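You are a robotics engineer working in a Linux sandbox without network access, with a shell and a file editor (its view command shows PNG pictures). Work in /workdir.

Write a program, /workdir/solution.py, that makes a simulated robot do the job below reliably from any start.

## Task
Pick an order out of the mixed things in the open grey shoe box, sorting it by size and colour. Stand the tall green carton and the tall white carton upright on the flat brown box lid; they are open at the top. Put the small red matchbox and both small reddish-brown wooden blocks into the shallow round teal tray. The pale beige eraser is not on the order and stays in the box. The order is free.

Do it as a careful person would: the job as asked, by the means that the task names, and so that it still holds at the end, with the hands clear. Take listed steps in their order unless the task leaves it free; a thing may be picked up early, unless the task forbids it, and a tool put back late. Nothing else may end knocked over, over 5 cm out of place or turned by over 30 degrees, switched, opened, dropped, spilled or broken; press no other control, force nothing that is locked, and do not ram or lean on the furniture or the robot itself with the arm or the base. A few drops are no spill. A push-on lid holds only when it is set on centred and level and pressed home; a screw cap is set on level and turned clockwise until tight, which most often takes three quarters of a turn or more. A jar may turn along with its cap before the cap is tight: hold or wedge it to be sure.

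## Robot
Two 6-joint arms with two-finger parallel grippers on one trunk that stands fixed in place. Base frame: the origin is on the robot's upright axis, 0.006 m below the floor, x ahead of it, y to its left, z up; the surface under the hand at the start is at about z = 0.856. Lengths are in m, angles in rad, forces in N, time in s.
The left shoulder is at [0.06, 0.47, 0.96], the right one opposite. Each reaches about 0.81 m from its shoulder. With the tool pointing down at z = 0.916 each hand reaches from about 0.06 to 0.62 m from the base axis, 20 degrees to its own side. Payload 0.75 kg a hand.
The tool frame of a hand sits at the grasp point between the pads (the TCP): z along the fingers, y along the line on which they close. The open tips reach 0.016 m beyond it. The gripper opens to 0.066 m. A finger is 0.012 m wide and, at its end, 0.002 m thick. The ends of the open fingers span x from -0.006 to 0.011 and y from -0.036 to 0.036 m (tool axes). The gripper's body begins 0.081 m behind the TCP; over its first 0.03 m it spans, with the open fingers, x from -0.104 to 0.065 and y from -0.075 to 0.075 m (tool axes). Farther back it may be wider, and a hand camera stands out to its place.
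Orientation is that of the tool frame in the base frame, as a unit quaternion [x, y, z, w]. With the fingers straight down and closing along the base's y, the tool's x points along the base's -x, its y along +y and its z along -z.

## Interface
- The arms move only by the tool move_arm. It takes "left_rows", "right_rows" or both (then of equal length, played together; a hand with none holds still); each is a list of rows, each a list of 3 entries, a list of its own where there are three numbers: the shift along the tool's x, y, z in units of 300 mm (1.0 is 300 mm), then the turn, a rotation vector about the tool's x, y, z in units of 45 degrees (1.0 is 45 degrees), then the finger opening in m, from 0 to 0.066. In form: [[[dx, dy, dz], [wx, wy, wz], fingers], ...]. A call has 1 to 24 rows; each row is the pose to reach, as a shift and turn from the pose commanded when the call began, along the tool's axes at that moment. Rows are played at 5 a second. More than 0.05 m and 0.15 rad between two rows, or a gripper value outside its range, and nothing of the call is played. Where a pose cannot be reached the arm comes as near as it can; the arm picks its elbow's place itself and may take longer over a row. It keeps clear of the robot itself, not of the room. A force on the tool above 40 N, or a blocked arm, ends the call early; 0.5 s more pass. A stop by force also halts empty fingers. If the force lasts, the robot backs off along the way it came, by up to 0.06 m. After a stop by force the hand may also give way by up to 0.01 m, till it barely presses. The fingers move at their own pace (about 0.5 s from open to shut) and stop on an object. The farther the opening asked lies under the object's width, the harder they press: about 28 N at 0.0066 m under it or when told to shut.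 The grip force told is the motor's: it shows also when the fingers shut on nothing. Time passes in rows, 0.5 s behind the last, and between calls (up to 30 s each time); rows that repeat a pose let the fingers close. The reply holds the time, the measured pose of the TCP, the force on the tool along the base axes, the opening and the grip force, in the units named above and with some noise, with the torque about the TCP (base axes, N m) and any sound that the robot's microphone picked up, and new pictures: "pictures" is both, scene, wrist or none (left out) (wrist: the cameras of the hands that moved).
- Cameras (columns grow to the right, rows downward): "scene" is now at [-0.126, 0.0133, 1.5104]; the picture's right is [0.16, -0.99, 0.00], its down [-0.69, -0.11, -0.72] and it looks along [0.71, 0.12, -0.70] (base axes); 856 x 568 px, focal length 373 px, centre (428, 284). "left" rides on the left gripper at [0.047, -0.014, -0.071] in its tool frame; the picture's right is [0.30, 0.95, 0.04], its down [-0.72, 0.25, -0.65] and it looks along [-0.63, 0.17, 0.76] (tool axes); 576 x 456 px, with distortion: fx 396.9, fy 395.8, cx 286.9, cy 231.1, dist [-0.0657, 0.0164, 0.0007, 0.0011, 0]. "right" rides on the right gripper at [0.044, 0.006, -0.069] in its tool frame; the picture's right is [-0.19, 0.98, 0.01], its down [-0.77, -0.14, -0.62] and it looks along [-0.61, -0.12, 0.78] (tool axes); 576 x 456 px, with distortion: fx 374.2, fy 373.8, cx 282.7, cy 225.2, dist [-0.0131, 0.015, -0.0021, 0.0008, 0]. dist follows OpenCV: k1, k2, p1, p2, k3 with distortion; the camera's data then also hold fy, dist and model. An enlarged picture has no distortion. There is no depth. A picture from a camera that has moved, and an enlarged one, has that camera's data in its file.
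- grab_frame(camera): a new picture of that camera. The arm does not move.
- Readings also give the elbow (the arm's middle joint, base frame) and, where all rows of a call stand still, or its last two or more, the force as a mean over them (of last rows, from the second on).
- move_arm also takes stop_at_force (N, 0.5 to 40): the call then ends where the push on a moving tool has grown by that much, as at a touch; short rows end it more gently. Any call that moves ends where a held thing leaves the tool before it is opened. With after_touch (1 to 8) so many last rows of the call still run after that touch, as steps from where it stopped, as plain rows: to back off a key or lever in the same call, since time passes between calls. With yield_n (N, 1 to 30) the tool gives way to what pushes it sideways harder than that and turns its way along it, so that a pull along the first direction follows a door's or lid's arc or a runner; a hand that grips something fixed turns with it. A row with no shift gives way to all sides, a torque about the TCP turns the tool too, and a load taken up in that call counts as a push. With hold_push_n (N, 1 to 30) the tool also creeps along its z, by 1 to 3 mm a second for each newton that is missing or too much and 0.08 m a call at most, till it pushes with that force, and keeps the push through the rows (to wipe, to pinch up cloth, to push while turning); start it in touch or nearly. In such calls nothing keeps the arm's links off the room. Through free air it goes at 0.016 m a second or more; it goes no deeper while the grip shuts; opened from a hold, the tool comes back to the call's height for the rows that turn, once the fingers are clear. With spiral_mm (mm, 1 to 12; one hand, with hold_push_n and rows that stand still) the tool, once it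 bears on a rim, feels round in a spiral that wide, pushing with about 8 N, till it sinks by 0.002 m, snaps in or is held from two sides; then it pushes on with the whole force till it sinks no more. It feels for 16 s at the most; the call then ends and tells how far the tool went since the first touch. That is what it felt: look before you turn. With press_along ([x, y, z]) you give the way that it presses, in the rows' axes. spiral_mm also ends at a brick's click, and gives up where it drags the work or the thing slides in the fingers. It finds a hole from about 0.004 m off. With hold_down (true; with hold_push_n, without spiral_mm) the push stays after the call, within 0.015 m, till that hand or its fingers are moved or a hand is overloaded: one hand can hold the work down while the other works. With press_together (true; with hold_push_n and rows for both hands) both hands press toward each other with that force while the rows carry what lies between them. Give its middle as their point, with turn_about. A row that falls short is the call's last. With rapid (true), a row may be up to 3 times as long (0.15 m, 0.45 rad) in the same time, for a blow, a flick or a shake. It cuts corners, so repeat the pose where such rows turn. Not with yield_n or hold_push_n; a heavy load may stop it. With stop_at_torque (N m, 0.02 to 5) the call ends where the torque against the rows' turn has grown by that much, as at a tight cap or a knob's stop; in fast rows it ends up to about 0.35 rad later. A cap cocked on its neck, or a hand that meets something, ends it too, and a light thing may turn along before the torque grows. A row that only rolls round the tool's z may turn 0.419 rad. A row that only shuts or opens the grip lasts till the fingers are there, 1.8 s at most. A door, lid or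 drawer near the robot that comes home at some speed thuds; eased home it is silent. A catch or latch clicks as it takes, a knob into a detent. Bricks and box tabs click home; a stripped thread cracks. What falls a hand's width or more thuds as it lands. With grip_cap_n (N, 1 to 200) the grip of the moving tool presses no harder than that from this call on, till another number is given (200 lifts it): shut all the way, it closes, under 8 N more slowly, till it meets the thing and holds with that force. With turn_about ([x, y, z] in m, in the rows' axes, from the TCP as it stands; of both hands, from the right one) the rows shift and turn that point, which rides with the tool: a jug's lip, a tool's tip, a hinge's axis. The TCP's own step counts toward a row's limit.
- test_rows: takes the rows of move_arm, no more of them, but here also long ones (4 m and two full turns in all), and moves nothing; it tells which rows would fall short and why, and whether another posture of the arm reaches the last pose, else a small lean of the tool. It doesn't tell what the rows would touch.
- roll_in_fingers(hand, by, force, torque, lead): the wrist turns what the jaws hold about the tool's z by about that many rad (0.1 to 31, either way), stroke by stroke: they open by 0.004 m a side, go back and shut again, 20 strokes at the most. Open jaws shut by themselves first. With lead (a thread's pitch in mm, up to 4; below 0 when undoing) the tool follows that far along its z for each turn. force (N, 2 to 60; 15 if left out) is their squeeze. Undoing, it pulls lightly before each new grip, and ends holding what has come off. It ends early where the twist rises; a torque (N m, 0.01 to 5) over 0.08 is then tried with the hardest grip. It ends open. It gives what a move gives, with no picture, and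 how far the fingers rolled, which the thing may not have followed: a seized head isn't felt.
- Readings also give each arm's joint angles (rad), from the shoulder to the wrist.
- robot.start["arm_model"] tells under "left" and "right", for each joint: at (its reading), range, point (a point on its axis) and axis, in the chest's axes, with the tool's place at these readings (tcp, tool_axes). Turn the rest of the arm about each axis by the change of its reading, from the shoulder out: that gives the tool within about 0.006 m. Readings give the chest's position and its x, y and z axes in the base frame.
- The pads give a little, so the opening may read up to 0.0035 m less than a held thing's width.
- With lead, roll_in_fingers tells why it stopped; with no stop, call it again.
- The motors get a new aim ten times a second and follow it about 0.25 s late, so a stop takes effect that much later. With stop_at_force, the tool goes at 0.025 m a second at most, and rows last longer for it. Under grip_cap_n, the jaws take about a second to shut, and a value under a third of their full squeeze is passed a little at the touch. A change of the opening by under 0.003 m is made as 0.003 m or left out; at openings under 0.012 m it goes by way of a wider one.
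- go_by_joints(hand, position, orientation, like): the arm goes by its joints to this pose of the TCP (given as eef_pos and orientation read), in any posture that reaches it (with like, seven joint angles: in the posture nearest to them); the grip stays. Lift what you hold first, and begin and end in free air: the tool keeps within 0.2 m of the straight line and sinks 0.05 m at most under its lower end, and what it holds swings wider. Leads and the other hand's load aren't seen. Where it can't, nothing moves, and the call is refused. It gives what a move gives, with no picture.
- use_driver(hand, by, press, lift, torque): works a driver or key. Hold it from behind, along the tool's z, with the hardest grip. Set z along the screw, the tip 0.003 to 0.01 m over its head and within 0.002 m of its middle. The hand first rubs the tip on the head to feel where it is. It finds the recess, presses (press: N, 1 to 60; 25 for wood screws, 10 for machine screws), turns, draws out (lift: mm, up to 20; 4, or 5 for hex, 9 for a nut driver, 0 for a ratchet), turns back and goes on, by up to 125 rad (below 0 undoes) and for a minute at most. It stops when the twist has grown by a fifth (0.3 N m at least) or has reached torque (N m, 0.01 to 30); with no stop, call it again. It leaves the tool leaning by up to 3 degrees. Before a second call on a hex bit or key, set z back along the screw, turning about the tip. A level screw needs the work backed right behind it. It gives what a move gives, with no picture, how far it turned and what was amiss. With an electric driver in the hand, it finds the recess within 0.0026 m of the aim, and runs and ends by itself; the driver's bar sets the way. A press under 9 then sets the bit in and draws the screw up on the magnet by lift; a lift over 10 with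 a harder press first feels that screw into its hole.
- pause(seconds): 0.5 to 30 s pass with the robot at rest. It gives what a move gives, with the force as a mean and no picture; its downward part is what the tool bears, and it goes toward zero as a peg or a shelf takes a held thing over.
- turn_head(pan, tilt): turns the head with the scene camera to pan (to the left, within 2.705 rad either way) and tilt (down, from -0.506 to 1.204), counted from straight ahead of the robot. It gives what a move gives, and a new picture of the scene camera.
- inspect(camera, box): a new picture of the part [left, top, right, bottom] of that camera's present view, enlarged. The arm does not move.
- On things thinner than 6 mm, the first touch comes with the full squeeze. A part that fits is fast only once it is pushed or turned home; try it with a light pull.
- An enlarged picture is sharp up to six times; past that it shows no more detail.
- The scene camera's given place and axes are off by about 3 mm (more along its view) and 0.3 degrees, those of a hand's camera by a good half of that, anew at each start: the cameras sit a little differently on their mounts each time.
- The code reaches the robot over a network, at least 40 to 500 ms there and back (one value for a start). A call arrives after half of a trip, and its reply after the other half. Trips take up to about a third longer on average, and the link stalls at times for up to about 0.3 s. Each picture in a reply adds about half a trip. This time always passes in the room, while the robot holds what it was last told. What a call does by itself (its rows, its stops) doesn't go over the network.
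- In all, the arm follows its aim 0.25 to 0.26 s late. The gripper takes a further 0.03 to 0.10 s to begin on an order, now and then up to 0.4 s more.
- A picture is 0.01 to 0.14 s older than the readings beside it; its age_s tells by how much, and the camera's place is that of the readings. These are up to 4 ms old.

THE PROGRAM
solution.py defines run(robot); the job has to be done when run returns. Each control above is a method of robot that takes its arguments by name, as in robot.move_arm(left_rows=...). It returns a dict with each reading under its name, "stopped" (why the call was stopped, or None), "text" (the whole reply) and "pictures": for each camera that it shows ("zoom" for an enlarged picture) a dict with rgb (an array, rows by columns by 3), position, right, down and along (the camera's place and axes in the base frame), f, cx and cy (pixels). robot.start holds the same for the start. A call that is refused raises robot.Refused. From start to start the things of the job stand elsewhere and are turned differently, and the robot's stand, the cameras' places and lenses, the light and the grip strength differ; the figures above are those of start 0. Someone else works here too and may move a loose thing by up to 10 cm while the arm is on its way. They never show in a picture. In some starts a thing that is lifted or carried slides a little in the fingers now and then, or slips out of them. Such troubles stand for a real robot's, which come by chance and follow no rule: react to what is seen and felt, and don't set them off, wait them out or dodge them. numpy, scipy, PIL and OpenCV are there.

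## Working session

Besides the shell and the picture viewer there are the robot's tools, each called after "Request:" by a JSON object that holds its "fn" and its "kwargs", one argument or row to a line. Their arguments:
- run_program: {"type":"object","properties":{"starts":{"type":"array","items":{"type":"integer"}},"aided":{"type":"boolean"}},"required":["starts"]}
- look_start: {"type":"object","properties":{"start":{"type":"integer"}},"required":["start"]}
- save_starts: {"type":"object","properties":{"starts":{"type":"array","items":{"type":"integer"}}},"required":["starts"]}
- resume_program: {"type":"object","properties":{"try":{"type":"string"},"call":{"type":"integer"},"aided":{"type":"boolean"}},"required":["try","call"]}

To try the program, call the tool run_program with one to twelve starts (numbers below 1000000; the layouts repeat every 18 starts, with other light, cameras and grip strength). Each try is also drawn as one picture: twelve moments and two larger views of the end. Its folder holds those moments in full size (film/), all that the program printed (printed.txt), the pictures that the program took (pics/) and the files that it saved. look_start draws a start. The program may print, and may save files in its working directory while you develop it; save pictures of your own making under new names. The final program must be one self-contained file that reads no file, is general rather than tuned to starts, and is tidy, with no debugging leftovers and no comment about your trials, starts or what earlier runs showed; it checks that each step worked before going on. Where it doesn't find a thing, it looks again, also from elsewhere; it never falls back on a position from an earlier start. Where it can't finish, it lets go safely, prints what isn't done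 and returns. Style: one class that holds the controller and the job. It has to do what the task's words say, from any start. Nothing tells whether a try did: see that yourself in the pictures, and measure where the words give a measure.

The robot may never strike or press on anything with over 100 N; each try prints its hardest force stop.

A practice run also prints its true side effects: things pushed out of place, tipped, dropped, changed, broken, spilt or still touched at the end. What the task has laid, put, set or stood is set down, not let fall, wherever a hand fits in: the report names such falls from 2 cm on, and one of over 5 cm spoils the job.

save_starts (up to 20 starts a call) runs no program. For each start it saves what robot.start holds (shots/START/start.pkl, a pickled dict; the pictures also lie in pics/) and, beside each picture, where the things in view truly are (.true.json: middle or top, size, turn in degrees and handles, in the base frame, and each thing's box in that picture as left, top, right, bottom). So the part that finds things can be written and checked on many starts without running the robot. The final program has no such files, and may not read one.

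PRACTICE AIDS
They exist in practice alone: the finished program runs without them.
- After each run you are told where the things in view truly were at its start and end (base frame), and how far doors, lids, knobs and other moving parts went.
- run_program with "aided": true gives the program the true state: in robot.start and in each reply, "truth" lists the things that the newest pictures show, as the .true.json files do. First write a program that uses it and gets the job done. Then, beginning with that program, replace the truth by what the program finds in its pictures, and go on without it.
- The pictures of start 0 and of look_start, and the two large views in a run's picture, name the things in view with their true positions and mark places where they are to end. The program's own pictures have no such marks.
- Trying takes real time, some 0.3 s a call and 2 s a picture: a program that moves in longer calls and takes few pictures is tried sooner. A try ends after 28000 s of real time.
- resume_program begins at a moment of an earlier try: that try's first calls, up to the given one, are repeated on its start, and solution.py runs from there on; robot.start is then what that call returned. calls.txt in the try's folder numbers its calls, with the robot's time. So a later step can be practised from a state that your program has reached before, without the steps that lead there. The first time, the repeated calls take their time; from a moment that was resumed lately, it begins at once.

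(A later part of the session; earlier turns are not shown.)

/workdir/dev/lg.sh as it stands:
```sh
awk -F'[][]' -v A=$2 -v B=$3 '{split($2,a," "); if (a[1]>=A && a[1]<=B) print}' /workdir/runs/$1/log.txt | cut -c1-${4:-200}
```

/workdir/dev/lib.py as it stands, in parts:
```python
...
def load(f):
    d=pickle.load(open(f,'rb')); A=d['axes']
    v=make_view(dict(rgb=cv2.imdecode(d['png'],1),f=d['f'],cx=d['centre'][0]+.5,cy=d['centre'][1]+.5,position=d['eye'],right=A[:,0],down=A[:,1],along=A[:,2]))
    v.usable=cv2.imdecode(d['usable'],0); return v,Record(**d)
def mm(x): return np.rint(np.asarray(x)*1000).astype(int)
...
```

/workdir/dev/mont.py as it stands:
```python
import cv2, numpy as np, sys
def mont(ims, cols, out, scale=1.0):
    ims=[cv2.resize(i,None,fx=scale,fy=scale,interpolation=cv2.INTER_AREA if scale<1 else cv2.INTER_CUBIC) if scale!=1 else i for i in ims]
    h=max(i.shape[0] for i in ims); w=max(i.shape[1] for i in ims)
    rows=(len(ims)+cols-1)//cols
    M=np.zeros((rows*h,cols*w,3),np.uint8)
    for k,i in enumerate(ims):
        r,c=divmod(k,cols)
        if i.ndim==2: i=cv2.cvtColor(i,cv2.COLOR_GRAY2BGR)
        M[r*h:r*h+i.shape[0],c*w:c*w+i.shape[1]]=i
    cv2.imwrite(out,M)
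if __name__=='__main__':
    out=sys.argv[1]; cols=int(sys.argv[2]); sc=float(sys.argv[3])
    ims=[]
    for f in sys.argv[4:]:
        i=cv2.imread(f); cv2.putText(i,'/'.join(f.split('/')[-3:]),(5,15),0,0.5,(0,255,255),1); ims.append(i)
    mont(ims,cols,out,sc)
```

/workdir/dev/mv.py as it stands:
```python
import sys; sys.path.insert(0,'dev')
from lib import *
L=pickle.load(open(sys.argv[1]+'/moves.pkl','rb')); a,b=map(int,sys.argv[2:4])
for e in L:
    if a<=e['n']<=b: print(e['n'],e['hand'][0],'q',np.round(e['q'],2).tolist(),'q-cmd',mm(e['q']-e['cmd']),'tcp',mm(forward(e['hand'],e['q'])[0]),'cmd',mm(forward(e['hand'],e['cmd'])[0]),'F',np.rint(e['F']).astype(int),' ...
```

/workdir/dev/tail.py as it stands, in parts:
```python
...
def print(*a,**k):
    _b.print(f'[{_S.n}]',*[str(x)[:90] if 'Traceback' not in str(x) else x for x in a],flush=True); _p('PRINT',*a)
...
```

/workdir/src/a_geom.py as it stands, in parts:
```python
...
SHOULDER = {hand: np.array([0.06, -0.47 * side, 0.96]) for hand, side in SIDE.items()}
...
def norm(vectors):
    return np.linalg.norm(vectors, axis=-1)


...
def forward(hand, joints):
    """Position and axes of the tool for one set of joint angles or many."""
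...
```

Request:
{"fn": "run_program", "kwargs": {
  "starts": [17,3,2,7,16,4],
  "aided": true
}}

```text
start 17: the program ran to its end; ended at 209 s after 95 calls; force stops 1, the hardest at 40 N; side effects: pantry rice box is still touched; picture: runs/013_start17/film.png
truly, at the start (base frame, m): pasta box middle [0.347, -0.057, 0.956], turned -20.0 degrees; box lid middle [0.349, 0.164, 0.872], turned -92.0 degrees; fragrant rice box middle [0.349, -0.139, 0.95], turned 178.0 degrees; teal lid top [0.327, -0.471, 0.858], turned -112.0 degrees; cedar block middle [0.409, -0.224, 0.869], turned 70.0 degrees; cedar block middle [0.346, -0.211, 0.869], turned -150.0 degrees; tub lid middle [0.327, -0.471, 0.865], turned -112.0 degrees; suede eraser middle [0.383, -0.293, 0.868], turned -92.0 degrees; serving spoon middle [0.529, -0.54, 0.921], turned -90.0 degrees; shoe box middle [0.342, -0.171, 0.915], turned -92.0 degrees; drinking glass middle [0.614, -0.448, 0.91], turned -92.0 degrees; steel bowl middle [0.611, -0.569, 0.981], turned -92.0 degrees; wooden stirring paddle middle [0.616, -0.497, 0.92], turned -92.0 degrees; lace end middle [0.624, -0.259, 0.911]; shoe tongue middle [0.65, -0.241, 0.948], turned to -1.1 degrees (shut 0.0, open 60.0); lace end middle [0.682, -0.368, 0.911]
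truly, at the end (base frame, m): pasta box middle [0.342, -0.048, 0.956], turned -23.0 degrees; box lid middle [0.349, 0.164, 0.872], turned -92.0 degrees; fragrant rice box middle [0.105, 0.132, 0.962], turned -140.0 degrees; teal lid top [0.327, -0.471, 0.858], turned -112.0 degrees; cedar block middle [0.399, -0.216, 0.869], turned 68.0 degrees; cedar block middle [0.336, -0.201, 0.869], turned -152.0 degrees; shoe box middle [0.334, -0.16, 0.915], turned -94.0 degrees; left table drawer middle [0.407, 0.005, 0.754], slid to 0.0 (shut 0.0, open 0.32)
truly, parts that move: shoe tongue turns from 0 (shut) to 60 (open) degrees: -1.1 at the start, -1.1 to -1.1 on the way, -1.1 at the end; shoe tongue turns from 0 (shut) to 60 (open) degrees: -1.1 at the start, -1.1 to -1.1 on the way, -1.1 at the end; shoe tongue turns from 0 (shut) to 60 (open) degrees: -1.1 at the start, -1.1 to -1.1 on the way, -1.1 at the end; right table drawer slides from 0 (shut) to 320 (open) mm: 0 at the start, 0 to 0 on the way, 0 at the end; left table drawer slides from 0 (shut) to 320 (open) mm: 0 at the start, 0 to 0 on the way, 0 at the end
[29] stop True 1 offset [0 2 3] sag est [0 1 7]
[35] stop True -1 offset [0 0 7] sag est [0 1 7]
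[50] stop True 1 offset [ 1  1 10] sag est [ 0  1 18]
[56] stop True -1 offset [-1 -2 12] sag est [ 0  1 17]
[94] Traceback (most recent call last):
  File "solution.py", line 960, in call
    reply = getattr(self.robot, control)(**arguments)
           ~~~~~~~~~~~~^^
Refused: row 1 steps farther than a row can; nothing moved

The above exception was the direct cause of the following exception:

Traceback (most recent call last):
  File "solution.py", line 1548, in run
    lag=s.follow(h,p+.02*UP-[0,sd*.008,0],a,.008); q=s.joints(h)
  File "solution.py", line 1472, in g
    _S.me=self; r=f(self,*a,**k); after(self,r,*a,**k); return r
                  ~^^^^^^^^^^^^^
  File "solution.py", line 1030, in follow
    self.drive(hand, np.atleast_2d(inverse(hand, positions - errors[6:], axes)) - errors[:6], pace)
    ~~~~~~~~~~^^^^^^^^^^^^^^^^^^^^^^^^^^^^^^^^^^^^^^^^^^^^^^^^^^^^^^^^^^^^^^^^^^^^^^^^^^^^^^^^^^^^^
  File "solution.py", line 1023, in drive
    return self.drive(hand, rest, max(pace / 2, 0.005), retries - 1)
           ~~~~~~~~~~^^^^^^^^^^^^^^^^^^^^^^^^^^^^^^^^^^^^^^^^^^^^^^^
  File "solution.py", line 1018, in drive
    stop = self.play(hand, *forward(hand, np.array(commands)))
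  File "solution.py", line 1472, in g
    _S.me=self; r=f(self,*a,**k); after(self,r,*a,**k); return r
                  ~^^^^^^^^^^^^^
  File "solution.py", line 996, in play
    reply = self.call("move_arm", **{f"{hand}_rows": rows}, **options)
  File "solution.py", line 1472, in g
    _S.me=self; r=f(self,*a,**k); after(self,r,*a,**k); return r
                  ~^^^^^^^^^^^^^
  File "solution.py", line 962, in call
    raise RuntimeError(f"{control} was refused: {refusal}") from refusal
RuntimeError: move_arm was refused: row 1 steps farther than a row can; nothing moved

start 3: the program ran to its end; ended at 217 s after 98 calls; force stops 4, the hardest at 40 N; side effects: pantry rice box is still touched; picture: runs/013_start3/film.png
truly, at the start (base frame, m): pasta box middle [0.373, -0.012, 0.962], turned 167.0 degrees; box lid middle [0.397, 0.206, 0.875], turned -95.0 degrees; fragrant rice box middle [0.363, -0.098, 0.947], turned 165.0 degrees; matchbox middle [0.381, -0.192, 0.868], turned -11.0 degrees; teal lid top [0.338, -0.46, 0.861], turned -51.0 degrees; cedar block middle [0.445, -0.167, 0.87], turned -83.0 degrees; cedar block middle [0.316, -0.175, 0.87], turned -105.0 degrees; suede eraser middle [0.412, -0.253, 0.871], turned -93.0 degrees; shoe box middle [0.374, -0.131, 0.917], turned -93.0 degrees; tub lid middle [0.338, -0.46, 0.867], turned -51.0 degrees; drinking glass middle [0.64, -0.413, 0.912], turned -93.0 degrees; lace end middle [0.654, -0.225, 0.913]; serving spoon middle [0.553, -0.503, 0.923], turned -91.0 degrees; shoe tongue middle [0.68, -0.206, 0.951], turned to -1.1 degrees (shut 0.0, open 60.0); wooden stirring paddle middle [0.641, -0.462, 0.923], turned -93.0 degrees; steel bowl middle [0.635,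 -0.534, 0.983], turned -93.0 degrees
truly, at the end (base frame, m): pasta box middle [0.373, -0.012, 0.962], turned 167.0 degrees; box lid middle [0.397, 0.206, 0.875], turned -95.0 degrees; fragrant rice box middle [0.121, 0.13, 0.979], turned 53.0 degrees; matchbox middle [0.381, -0.192, 0.868], turned -11.0 degrees; teal lid top [0.338, -0.46, 0.861], turned -51.0 degrees; cedar block middle [0.445, -0.167, 0.87], turned -83.0 degrees; cedar block middle [0.316, -0.175, 0.87], turned -105.0 degrees; shoe box middle [0.374, -0.131, 0.917], turned -93.0 degrees; left table drawer middle [0.442, 0.044, 0.757], slid to 0.0 (shut 0.0, open 0.32)
truly, parts that move: shoe tongue turns from 0 (shut) to 60 (open) degrees: -1.1 at the start, -1.1 to -1.1 on the way, -1.1 at the end; right table drawer slides from 0 (shut) to 320 (open) mm: 0 at the start, 0 to 0 on the way, 0 at the end; left table drawer slides from 0 (shut) to 320 (open) mm: 0 at the start, 0 to 0 on the way, 0 at the end; right eyelet flap turns from 0 (shut) to 95 (open) degrees: -0.4 at the start, -0.4 to -0.4 on the way, -0.4 at the end
[29] stop True 1 offset [0 3 3] sag est [0 1 7]
[35] stop True -1 offset [ 1 -1  8] sag est [0 1 7]
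[50] stop True 1 offset [ 2 -1  1] sag est [ 0  1 17]
[56] stop True -1 offset [-2 -1 -1] sag est [ 0  1 17]
[98] Traceback (most recent call last):
  File "solution.py", line 1548, in run
    lag=s.follow(h,p+.02*UP-[0,sd*.008,0],a,.008); q=s.joints(h)
  File "solution.py", line 1472, in g
    _S.me=self; r=f(self,*a,**k); after(self,r,*a,**k); return r
                  ~^^^^^^^^^^^^^
  File "solution.py", line 1030, in follow
    self.drive(hand, np.atleast_2d(inverse(hand, positions - errors[6:], axes)) - errors[:6], pace)
    ~~~~~~~~~~^^^^^^^^^^^^^^^^^^^^^^^^^^^^^^^^^^^^^^^^^^^^^^^^^^^^^^^^^^^^^^^^^^^^^^^^^^^^^^^^^^^^^
  File "solution.py", line 1023, in drive
    return self.drive(hand, rest, max(pace / 2, 0.005), retries - 1)
           ~~~~~~~~~~^^^^^^^^^^^^^^^^^^^^^^^^^^^^^^^^^^^^^^^^^^^^^^^
  File "solution.py", line 1023, in drive
    return self.drive(hand, rest, max(pace / 2, 0.005), retries - 1)
           ~~~~~~~~~~^^^^^^^^^^^^^^^^^^^^^^^^^^^^^^^^^^^^^^^^^^^^^^^
  File "solution.py", line 1023, in drive
    return self.drive(hand, rest, max(pace / 2, 0.005), retries - 1)
           ~~~~~~~~~~^^^^^^^^^^^^^^^^^^^^^^^^^^^^^^^^^^^^^^^^^^^^^^^
  File "solution.py", line 1025, in drive
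    raise RuntimeError(f"the {hand} arm stopped: {stop}")
RuntimeError: the right arm stopped: stopped in row 8 (right hand): the force on the tool passed its limit at 40 N (the readings are from after the stop); the commanded pose is now the measured one

start 2: the program ran to its end; ended at 192 s after 94 calls; force stops 0; side effects: pantry rice box is still touched; picture: runs/013_start2/film.png
truly, at the start (base frame, m): pasta box middle [0.363, -0.01, 0.936], turned 175.0 degrees; box lid middle [0.351, 0.206, 0.859], turned -87.0 degrees; fragrant rice box middle [0.376, -0.092, 0.935], turned -178.0 degrees; matchbox middle [0.377, -0.19, 0.852], turned -63.0 degrees; teal lid top [0.38, -0.483, 0.845], turned -68.0 degrees; cedar block middle [0.444, -0.174, 0.855], turned 94.0 degrees; cedar block middle [0.318, -0.171, 0.855], turned 92.0 degrees; shoe box middle [0.371, -0.129, 0.901], turned -87.0 degrees; suede eraser middle [0.422, -0.247, 0.855], turned -87.0 degrees; left table drawer middle [0.422, 0.052, 0.74], slid to 0.0 (shut 0.0, open 0.32); tub lid middle [0.38, -0.483, 0.851], turned -68.0 degrees; left sneaker's shoelace middle [0.633, -0.025, 0.869]
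truly, at the end (base frame, m): pasta box middle [0.359, -0.005, 0.936], turned 171.0 degrees; box lid middle [0.351, 0.206, 0.859], turned -87.0 degrees; fragrant rice box middle [0.115, 0.132, 0.969], turned -137.0 degrees; matchbox middle [0.366, -0.185, 0.852], turned -65.0 degrees; teal lid top [0.38, -0.483, 0.845], turned -68.0 degrees; cedar block middle [0.434, -0.172, 0.855], turned 92.0 degrees; cedar block middle [0.308, -0.163, 0.855], turned 89.0 degrees; shoe box middle [0.363, -0.123, 0.901], turned -90.0 degrees; left table drawer middle [0.422, 0.052, 0.74], slid to 0.0 (shut 0.0, open 0.32)
truly, parts that move: left table drawer slides from 0 (shut) to 320 (open) mm: 0 at the start, 0 to 0 on the way, 0 at the end; shoe tongue turns from 0 (shut) to 60 (open) degrees: -1.1 at the start, -1.1 to 0.1 on the way, -1.1 at the end; right eyelet flap turns from 0 (shut) to 95 (open) degrees: -0.4 at the start, -0.4 to -0.4 on the way, -0.4 at the end
[29] stop True 1 offset [-1  3  4] sag est [0 1 7]
[35] stop True -1 offset [1 0 7] sag est [0 1 7]
[50] stop True 1 offset [ 1 -1  0] sag est [ 0  1 18]
[56] stop True -1 offset [-1 -1 -1] sag est [ 0  1 18]
white carton [120  50 181] 539/431:63,-40 549/440:62,-39 558/450:62,-42 569/461:68,-38 577/470:66,-38 588/481:69,-39 598/490:71,-36 609/501:113,0

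start 7: the program ran to its end; ended at 192 s after 91 calls; force stops 4, the hardest at 40 N; side effects: pantry rice box is still touched; picture: runs/013_start7/film.png
truly, at the start (base frame, m): pasta box middle [0.339, 0.015, 0.961], turned 174.0 degrees; box lid middle [0.343, 0.237, 0.872], turned -93.0 degrees; fragrant rice box middle [0.346, -0.071, 0.946], turned -179.0 degrees; matchbox middle [0.34, -0.131, 0.866], turned 179.0 degrees; teal lid top [0.358, -0.432, 0.858], turned -167.0 degrees; cedar block middle [0.407, -0.153, 0.868], turned 107.0 degrees; cedar block middle [0.284, -0.154, 0.868], turned 97.0 degrees; shoe box middle [0.336, -0.105, 0.915], turned -91.0 degrees; suede eraser middle [0.377, -0.226, 0.868], turned -91.0 degrees; tub lid middle [0.358, -0.432, 0.865], turned -167.0 degrees; left table drawer middle [0.399, 0.071, 0.754], slid to 0.0 (shut 0.0, open 0.32); lace end middle [0.618, -0.19, 0.911]; shoe tongue middle [0.644, -0.172, 0.948], turned to -1.1 degrees (shut 0.0, open 60.0); left sneaker's shoelace middle [0.596, -0.031, 0.882]; drinking glass middle [0.61, -0.379, 0.909], turned -92.0 degrees; serving spoon middle [0.525, -0.472, 0.921], turned -89.0 degrees
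truly, at the end (base frame, m): pasta box middle [0.339, 0.015, 0.961], turned 174.0 degrees; box lid middle [0.343, 0.237, 0.872], turned -93.0 degrees; fragrant rice box middle [0.105, 0.107, 0.946], turned -144.0 degrees; matchbox middle [0.34, -0.131, 0.866], turned 179.0 degrees; teal lid top [0.358, -0.432, 0.858], turned -167.0 degrees; cedar block middle [0.407, -0.153, 0.868], turned 107.0 degrees; cedar block middle [0.284, -0.154, 0.868], turned 97.0 degrees; shoe box middle [0.336, -0.105, 0.915], turned -91.0 degrees; left table drawer middle [0.399, 0.071, 0.754], slid to 0.0 (shut 0.0, open 0.32)
truly, parts that move: left table drawer slides from 0 (shut) to 320 (open) mm: 0 at the start, 0 to 0 on the way, 0 at the end; shoe tongue turns from 0 (shut) to 60 (open) degrees: -1.1 at the start, -1.1 to -1.1 on the way, -1.1 at the end; right eyelet flap turns from 0 (shut) to 95 (open) degrees: -0.4 at the start, -0.4 to -0.4 on the way, -0.4 at the end
[29] stop True 1 offset [2 0 5] sag est [0 1 7]
[35] stop True -1 offset [1 0 6] sag est [0 1 7]
[50] stop True 1 offset [0 1 3] sag est [ 0  1 17]
[56] stop True -1 offset [ 0  0 14] sag est [ 0  0 17]
[91] Traceback (most recent call last):
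  File "solution.py", line 1548, in run
    lag=s.follow(h,p+.02*UP-[0,sd*.008,0],a,.008); q=s.joints(h)
  File "solution.py", line 1472, in g
    _S.me=self; r=f(self,*a,**k); after(self,r,*a,**k); return r
                  ~^^^^^^^^^^^^^
  File "solution.py", line 1030, in follow
    self.drive(hand, np.atleast_2d(inverse(hand, positions - errors[6:], axes)) - errors[:6], pace)
    ~~~~~~~~~~^^^^^^^^^^^^^^^^^^^^^^^^^^^^^^^^^^^^^^^^^^^^^^^^^^^^^^^^^^^^^^^^^^^^^^^^^^^^^^^^^^^^^
  File "solution.py", line 1023, in drive
    return self.drive(hand, rest, max(pace / 2, 0.005), retries - 1)
           ~~~~~~~~~~^^^^^^^^^^^^^^^^^^^^^^^^^^^^^^^^^^^^^^^^^^^^^^^
  File "solution.py", line 1023, in drive
    return self.drive(hand, rest, max(pace / 2, 0.005), retries - 1)
           ~~~~~~~~~~^^^^^^^^^^^^^^^^^^^^^^^^^^^^^^^^^^^^^^^^^^^^^^^
  File "solution.py", line 1023, in drive
    return self.drive(hand, rest, max(pace / 2, 0.005), retries - 1)
           ~~~~~~~~~~^^^^^^^^^^^^^^^^^^^^^^^^^^^^^^^^^^^^^^^^^^^^^^^
  File "solution.py", line 1025, in drive
    raise RuntimeError(f"the {hand} arm stopped: {stop}")
RuntimeError: the right arm stopped: stopped in row 4 (right hand): the force on the tool passed its limit at 40 N (the readings are from after the stop); the commanded pose is now the measured one

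start 16: the program ran to its end; ended at 213 s after 94 calls; force stops 0; side effects: pantry pasta box is still touched; picture: runs/013_start16/film.png
truly, at the start (base frame, m): pasta box middle [0.402, 0.031, 0.942], turned 177.0 degrees; box lid middle [0.375, 0.246, 0.866], turned -87.0 degrees; fragrant rice box middle [0.405, -0.05, 0.933], turned -165.0 degrees; matchbox middle [0.472, -0.133, 0.859], turned -8.0 degrees; teal lid top [0.423, -0.426, 0.852], turned -108.0 degrees; cedar block middle [0.411, -0.144, 0.863], turned -72.0 degrees; cedar block middle [0.348, -0.155, 0.863], turned -87.0 degrees; suede eraser middle [0.453, -0.205, 0.862], turned -87.0 degrees; tub lid middle [0.423, -0.426, 0.859], turned -108.0 degrees; shoe box middle [0.4, -0.088, 0.908], turned -87.0 degrees; serving spoon middle [0.621, -0.437, 0.915], turned -85.0 degrees; drinking glass middle [0.697, -0.338, 0.903], turned -87.0 degrees; lace end middle [0.69, -0.149, 0.905]; steel bowl middle [0.706, -0.458, 0.974], turned -87.0 degrees; wooden stirring paddle middle [0.704, -0.386, 0.914], turned -87.0 degrees; shoe tongue middle [0.713, -0.128, 0.942], turned to -1.1 degrees (shut 0.0, open 60.0)
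truly, at the end (base frame, m): pasta box middle [0.112, -0.153, 0.969], turned 135.0 degrees; box lid middle [0.375, 0.246, 0.866], turned -87.0 degrees; fragrant rice box middle [0.405, -0.05, 0.933], turned -165.0 degrees; matchbox middle [0.472, -0.133, 0.859], turned -8.0 degrees; teal lid top [0.423, -0.426, 0.852], turned -108.0 degrees; cedar block middle [0.411, -0.144, 0.863], turned -72.0 degrees; cedar block middle [0.348, -0.155, 0.863], turned -87.0 degrees; shoe box middle [0.4, -0.088, 0.908], turned -87.0 degrees; tub lid middle [0.423, -0.426, 0.859], turned -108.0 degrees; serving spoon middle [0.621, -0.437, 0.915], turned -85.0 degrees; suede eraser middle [0.453, -0.205, 0.862], turned -87.0 degrees; steel bowl middle [0.706, -0.458, 0.974], turned -87.0 degrees; mesh scourer middle [0.639, -0.562, 0.893]
truly, parts that move: shoe tongue turns from 0 (shut) to 60 (open) degrees: -1.1 at the start, -1.1 to 0.1 on the way, -1.1 at the end; left table drawer slides from 0 (shut) to 320 (open) mm: 0 at the start, 0 to 0 on the way, 0 at the end; left eyelet flap turns from 0 (shut) to 95 (open) degrees: -0.6 at the start, -0.6 to -0.6 on the way, -0.6 at the end; shoe tongue turns from 0 (shut) to 60 (open) degrees: 0.1 at the start, 0.1 to 0.1 on the way, 0.1 at the end; shoe tongue turns from 0 (shut) to 60 (open) degrees: 0 at the start, 0 to 0 on the way, 0 at the end; shoe tongue turns from 0 (shut) to 60 (open) degrees: -0.2 at the start, -0.2 to -0.2 on the way, -0.2 at the end; right eyelet flap turns from 0 (shut) to 95 (open) degrees: -0.4 at the start, -0.4 to -0.4 on the way, -0.4 at the end; shoe tongue turns from 0 (shut) to 60 (open) degrees: -1.1 at the start, -1.1 to -1.1 on the way, -1.1 at the end
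[29] stop True 1 offset [-1  1  4] sag est [-1  1  7]
[35] stop True -1 offset [0 0 5] sag est [0 1 7]
[50] stop True 1 offset [-2  4 24] sag est [ 0  1 17]
[56] stop True -1 offset [-1 -1 13] sag est [ 0  1 17]
green carton [129  59 179] 522/420:62,-43 531/430:65,-43 540/438:64,-41 551/449:66,-43 561/459:65,-44 571/469:67,-42 582/479:67,-47 592/489:69,-45 602/499:73,-42 613/509:117,0

start 4: the program ran to its end; ended at 129 s after 66 calls; force stops 0; side effects: none; picture: runs/013_start4/film.png
truly, at the start (base frame, m): pasta box middle [0.386, 0.03, 0.943], turned -166.0 degrees; box lid middle [0.377, 0.257, 0.86], turned -89.0 degrees; fragrant rice box middle [0.391, -0.041, 0.933], turned 15.0 degrees; matchbox middle [0.33, -0.124, 0.853], turned 146.0 degrees; teal lid top [0.362, -0.377, 0.846], turned 166.0 degrees; cedar block middle [0.448, -0.128, 0.855], turned 41.0 degrees; cedar block middle [0.395, -0.117, 0.855], turned -94.0 degrees; shoe box middle [0.389, -0.077, 0.902], turned -89.0 degrees; suede eraser middle [0.436, -0.196, 0.856], turned -89.0 degrees; tub lid middle [0.362, -0.377, 0.852], turned 166.0 degrees
truly, at the end (base frame, m): pasta box middle [0.386, 0.03, 0.943], turned -166.0 degrees; box lid middle [0.377, 0.257, 0.86], turned -89.0 degrees; fragrant rice box middle [0.391, -0.041, 0.933], turned 15.0 degrees; matchbox middle [0.33, -0.124, 0.853], turned 146.0 degrees; teal lid top [0.362, -0.377, 0.846], turned 166.0 degrees; cedar block middle [0.448, -0.128, 0.855], turned 41.0 degrees; cedar block middle [0.395, -0.117, 0.855], turned -94.0 degrees; shoe box middle [0.389, -0.077, 0.902], turned -89.0 degrees; suede eraser middle [0.436, -0.196, 0.856], turned -89.0 degrees; left sneaker's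 shoelace middle [0.644, 0.017, 0.87]; lace end middle [0.675, -0.15, 0.898]; shoe tongue middle [0.7, -0.13, 0.935], turned to -1.1 degrees (shut 0.0, open 60.0); left table drawer middle [0.444, 0.102, 0.742], slid to 0.0 (shut 0.0, open 0.32); lace end middle [0.719, -0.09, 0.895]; tub lid middle [0.362, -0.377, 0.852], turned 166.0 degrees; left-foot mesh trainer middle [0.736, -0.131, 0.896], turned -94.0 degrees
truly, parts that move: upper cupboard door turns from 0 (shut) to 105 (open) degrees: 0 at the start, 0 to 0 on the way, 0 at the end; shoe tongue turns from 0 (shut) to 60 (open) degrees: -1.1 at the start, -1.1 to -1.1 on the way, -1.1 at the end; left table drawer slides from 0 (shut) to 320 (open) mm: 0 at the start, 0 to 0 on the way, 0 at the end; left eyelet flap turns from 0 (shut) to 95 (open) degrees: -0.5 at the start, -0.5 to -0.5 on the way, -0.5 at the end
[29] stop True 1 offset [-2  0  4] sag est [0 1 7]
[35] stop True -1 offset [0 0 6] sag est [0 1 7]
[50] stop True 1 offset [-1  1 12] sag est [ 0  1 17]
[56] stop False -1 offset [1 0 7] sag est [ 0  0 17]
[66] Traceback (most recent call last):
  File "solution.py", line 1536, in run
    s.take(t,g); sd=SIDE[h]
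    ~~~~~~^^^^^
  File "solution.py", line 1282, in take
    self.hover(thing, grasp)
    ~~~~~~~~~~^^^^^^^^^^^^^^
  File "solution.py", line 1259, in hover
    raise RuntimeError(f"the {thing.name} is not where it was")
RuntimeError: the white carton is not where it was
```

```bash
cd /workdir && cat > dev/st.py <<'E'
import sys; sys.path.insert(0,'dev')
from lib import *
for f in sorted(glob.glob('runs/013*/moves.pkl')):
    L=pickle.load(open(f,'rb')); out=[]
    for a,b in zip(L,L[1:]):
        h=a['hand']; p,A=forward(h,a['q'])
        if a['laden'] and p[0]<.15 and (b['q']-b['cmd'])[1]>.045: out.append(f"{mm(norm((p-SHOULDER[h])[:2]))}:{mm(b['q']-b['cmd'])[1]},{mm(b['q']-a['q'])[1]},e{a['q'][2]:.2f},F{norm(np.array(b['F'])):.0f}")
    print(f[5:-10],*out)
E
python3 dev/st.py; bash dev/lg.sh 013_start4 0 15; bash dev/lg.sh 013_start4 58 66; bash dev/lg.sh 013_start17 62 78; bash dev/lg.sh 013_start2 62 78;  python3 dev/mv.py runs/013_start2 44 56
```

```text
013_start16 522:62,-43,e1.62,F16 531:65,-43,e1.58,F15 540:64,-41,e1.54,F15 551:66,-43,e1.49,F17 561:65,-44,e1.44,F15 571:67,-42,e1.38,F16 582:67,-47,e1.32,F17 592:69,-45,e1.26,F28 602:73,-42,e1.21,F15 613:117,0,e1.13,F34
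013_start17 527:59,-45,e1.56,F18 538:62,-40,e1.51,F16 548:64,-42,e1.45,F15 558:68,-37,e1.41,F15 569:67,-41,e1.36,F17 580:68,-42,e1.29,F16 590:69,-43,e1.23,F16 599:112,2,e1.18,F3
013_start2 539:63,-40,e1.52,F15 549:62,-39,e1.47,F16 558:62,-42,e1.43,F15 569:68,-38,e1.37,F16 577:66,-38,e1.32,F17 588:69,-39,e1.26,F16 598:71,-36,e1.20,F16 609:113,0,e1.12,F32
013_start3 544:64,-32,e1.09,F15 554:72,-22,e1.03,F15 564:69,-28,e0.94,F16 574:67,-30,e0.86,F19 586:78,-20,e0.75,F15 595:103,2,e0.62,F12 595:103,0,e0.61,F2 594:103,0,e0.61,F30 594:103,0,e0.64,F5
013_start4
013_start7 537:64,-28,e1.00,F15 548:73,-21,e0.92,F15 557:67,-31,e0.83,F14 569:72,-28,e0.72,F15 578:93,0,e0.60,F18 574:95,2,e0.58,F14 576:90,-5,e0.59,F9 574:85,-5,e0.56,F8
[ 10  15] survey box[383 -78 842] y1 s[220 320 120] m0.84
[ 10  15] survey lid[369 255 841] y1 s[207 306  35] m0.88
[ 10  15] survey tray[ 358 -378  842] y0 s[208 208  21] m0.85
[ 10  15] survey green carton[388  30 845] y16 s[112  52 178] m0.84
[ 10  15] survey white carton[386 -42 846] y15 s[117  49 174] m0.73
[ 13  25]   align [ -3  -5   3 -18 -28  -3] 0.67
[ 15  28]   align [-3  0  2  4 -9  3] 0.69
[ 15  28] calibrated left [ 12   0  -2 -15 -26  -4  -3   0   0]
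[ 15  28] measured green carton[381  28 845] y16 s[123  57 194] m0.75
[ 15  28] measured white carton[386 -42 845] y15 s[119  50 172] m0.78
  File "solution.py", line 1536, in run
    ~~~~~~^^^^^
  File "solution.py", line 1282, in take
    self.hover(thing, grasp)
    ~~~~~~~~~~^^^^^^^^^^^^^^
  File "solution.py", line 1259, in hover
    raise RuntimeError(f"the {thing.name} is not where it was")
RuntimeError: the white carton is not where it was

[ 62 119]   align [ -7   6  13  88  26 -50] 0.68
[ 64 122]   align [-5 -1  2  1 -9  8] 0.78
[ 64 122] calibrated right [  4 -11   3  51 -58  54  -7  -5  -1]
[ 66 129]   align [-1  0 -1  2  4  0] 0.81
[ 66 129] again white carton[387 -39 846] y15 s[119  50 173] m0.51 shift [0 3 0]
[ 66 129] PRINT Traceback (most recent call last):
[ 62 130]   align [  3  -7  -3 -41  -8  11] 0.69
[ 64 134]   align [ 4  2 -1 -2  1 -1] 0.77
[ 64 134] calibrated right [ -1  -2   0 -37  27 -11   6   3   0]
[ 68 149]   align [ 2  2  3  2 -3  1] 0.79
[ 68 149] again white carton[ 350 -138  863] y-2 s[122  51 182] m0.60 shift [0 4 1]
[ 69 152]   r [ 341 -146 1075] lag [ 0 -1 -6] F [0 1 6] M 0.23 w 66
[ 70 153]   r [ 340 -145 1060] lag [ 0  0 -6] F [1 1 7] M 0.22 w 66
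[ 71 155]   r [ 339 -145 1045] lag [-1  0 -6] F [0 1 6] M 0.16 w 66
[ 72 157]   r [ 339 -143 1030] lag [-1  0 -5] F [0 1 7] M 0.17 w 66
[ 73 159]   r [ 339 -143 1015] lag [-1 -1 -5] F [0 1 7] M 0.19 w 66
[ 74 161]   r [ 339 -142 1000] lag [-1  0 -5] F [0 2 6] M 0.19 w 66
[ 75 162]   fingers right 0 0.0507 25.7
[ 76 164]   r [ 339 -141 1028] lag [-2  1 -7] F [  1   3 -16] M -0.24 w 51
[ 78 173]   r [ 103  -51 1027] lag [-2 -2 -5] F [ 1 -2 -1] M -0.09 w 52
    self.drive(hand, np.atleast_2d(inverse(hand, positions - errors[6:], axes)) - errors[:6], pace)
[ 62 120]   align [ -6  -5  -3  13 -24 102] 0.54
[ 64 123]   align [ 1 -3  0  8 -4 -2] 0.72
[ 64 123] calibrated right [ -3   0   5  23  35 -95   3  -3  -2]
[ 68 138]   align [  7   2   2  -1  -3 -12] 0.71
[ 68 138] again white carton[371 -91 844] y2 s[120  50 181] m0.94 shift [ 1 -2  0]
[ 69 140]   r [ 363 -100 1056] lag [ 1  0 -5] F [ 6 17  3] M 0.18 w 66
[ 70 142]   r [ 363  -99 1046] lag [1 0 0] F [2 6 5] M 0.21 w 66
[ 71 143]   r [ 363  -97 1029] lag [ 1  0 -2] F [1 2 6] M -0.06 w 66
[ 72 145]   r [ 362  -97 1012] lag [ 1  0 -3] F [ 0 -2  4] M -0.16 w 66
[ 73 146]   r [362 -95 997] lag [ 0  1 -4] F [-1 -3  4] M -0.23 w 66
[ 74 148]   r [361 -96 983] lag [ 0  0 -2] F [0 1 7] M 0.2 w 66
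[ 75 150]   fingers right 0 0.0498 21.6
[ 76 152]   r [ 361  -95 1010] lag [-1  1 -6] F [  1   2 -17] M -0.17 w 50
[ 78 160]   r [ 106  -49 1030] lag [ 0  0 -2] F [0 1 2] M 0.13 w 50
44 l q [1.38, 0.38, 1.19, 0.13, 0.97, 1.31] q-cmd [ 0 27 -5 -3 15  1] tcp [ 149 -103 1050] cmd [ 148 -103 1065] F [  2 -13   6] M [0.47, 0.01, -0.06] 0
45 l q [1.38, 0.38, 1.2, 0.13, 0.96, 1.31] q-cmd [   0   16  130    7 -112  -17] tcp [ 149 -104 1050] cmd [ 148 -103 1100] F [  2 -12   7] M [0.45, 0.04, -0.01] 0
46 l q [1.38, 0.38, 1.2, 0.13, 0.96, 1.31] q-cmd [ 0  0  1  1 -1 -1] tcp [ 149 -104 1050] cmd [ 149 -104 1050] F [  2 -12   7] M [0.49, -0.01, -0.05] 0
47 l q [1.38, 0.38, 1.26, 0.14, 0.88, 1.3] q-cmd [ 0 14  5  4 -7  0] tcp [ 148 -105 1033] cmd [ 149 -103 1042] F [  4 -21   5] M [0.48, 0.03, -0.05] 0
48 l q [1.38, 0.38, 1.21, 0.14, 0.94, 1.3] q-cmd [ -2   9  23  13 -14 -13] tcp [ 148 -105 1049] cmd [ 149 -105 1062] F [ -1   5 -10] M [-0.4, -0.08, 0.04] 0
49 l q [1.38, 0.38, 1.14, 0.13, 1.01, 1.32] q-cmd [ -2   2  24  11 -16  -4] tcp [ 149 -105 1070] cmd [ 149 -105 1079] F [ 0  8 -8] M [-0.38, -0.02, 0.04] 0
50 l q [1.38, 0.38, 1.21, 0.13, 0.94, 1.31] q-cmd [-1  3  7 -2 -8  2] tcp [ 150 -105 1050] cmd [ 149 -104 1054] F [  4 -17   6] M [0.46, 0.17, -0.09] 0
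51 l q [1.38, 0.38, 1.22, 0.12, 0.93, 1.31] q-cmd [ -1  -5 -82 -16  89  21] tcp [ 150 -104 1045] cmd [ 149 -104 1019] F [ 1  3 -4] M [-0.43, -0.03, 0.02] 0
52 l q [1.38, 0.38, 1.22, 0.14, 0.92, 1.3] q-cmd [  0   0   0  13  -2 -11] tcp [ 148 -105 1045] cmd [ 150 -105 1045] F [  3 -16   6] M [0.44, 0.14, -0.05] 0
53 l q [1.38, 0.38, 1.26, 0.14, 0.88, 1.29] q-cmd [ 0  0  4  9 -5 -6] tcp [ 147 -105 1033] cmd [ 149 -105 1034] F [ 1  0 -3] M [-0.41, -0.01, 0.03] 0
54 l q [1.38, 0.38, 1.22, 0.14, 0.94, 1.3] q-cmd [  1   3  30  12 -21 -13] tcp [ 147 -105 1047] cmd [ 149 -106 1059] F [-1  4 -8] M [-0.46, -0.03, 0.05] 0
55 l q [1.38, 0.38, 1.14, 0.14, 1.01, 1.31] q-cmd [ -1   2  24  19 -16 -20] tcp [ 147 -105 1070] cmd [ 150 -105 1079] F [ 0  6 -8] M [-0.39, 0.0, 0.03] 0
56 l q [1.38, 0.38, 1.21, 0.14, 0.94, 1.31] q-cmd [ -2   3  11  17 -11 -11] tcp [ 148 -105 1049] cmd [ 149 -104 1054] F [  4 -20   6] M [0.49, 0.03, -0.03] 0
```

```bash
cd /workdir && python3 dev/mont.py view/a.png 2 1 runs/013_start4/v0*again.jpg runs/013_start4/v06*cal*.jpg
```

```text
(no output)
```

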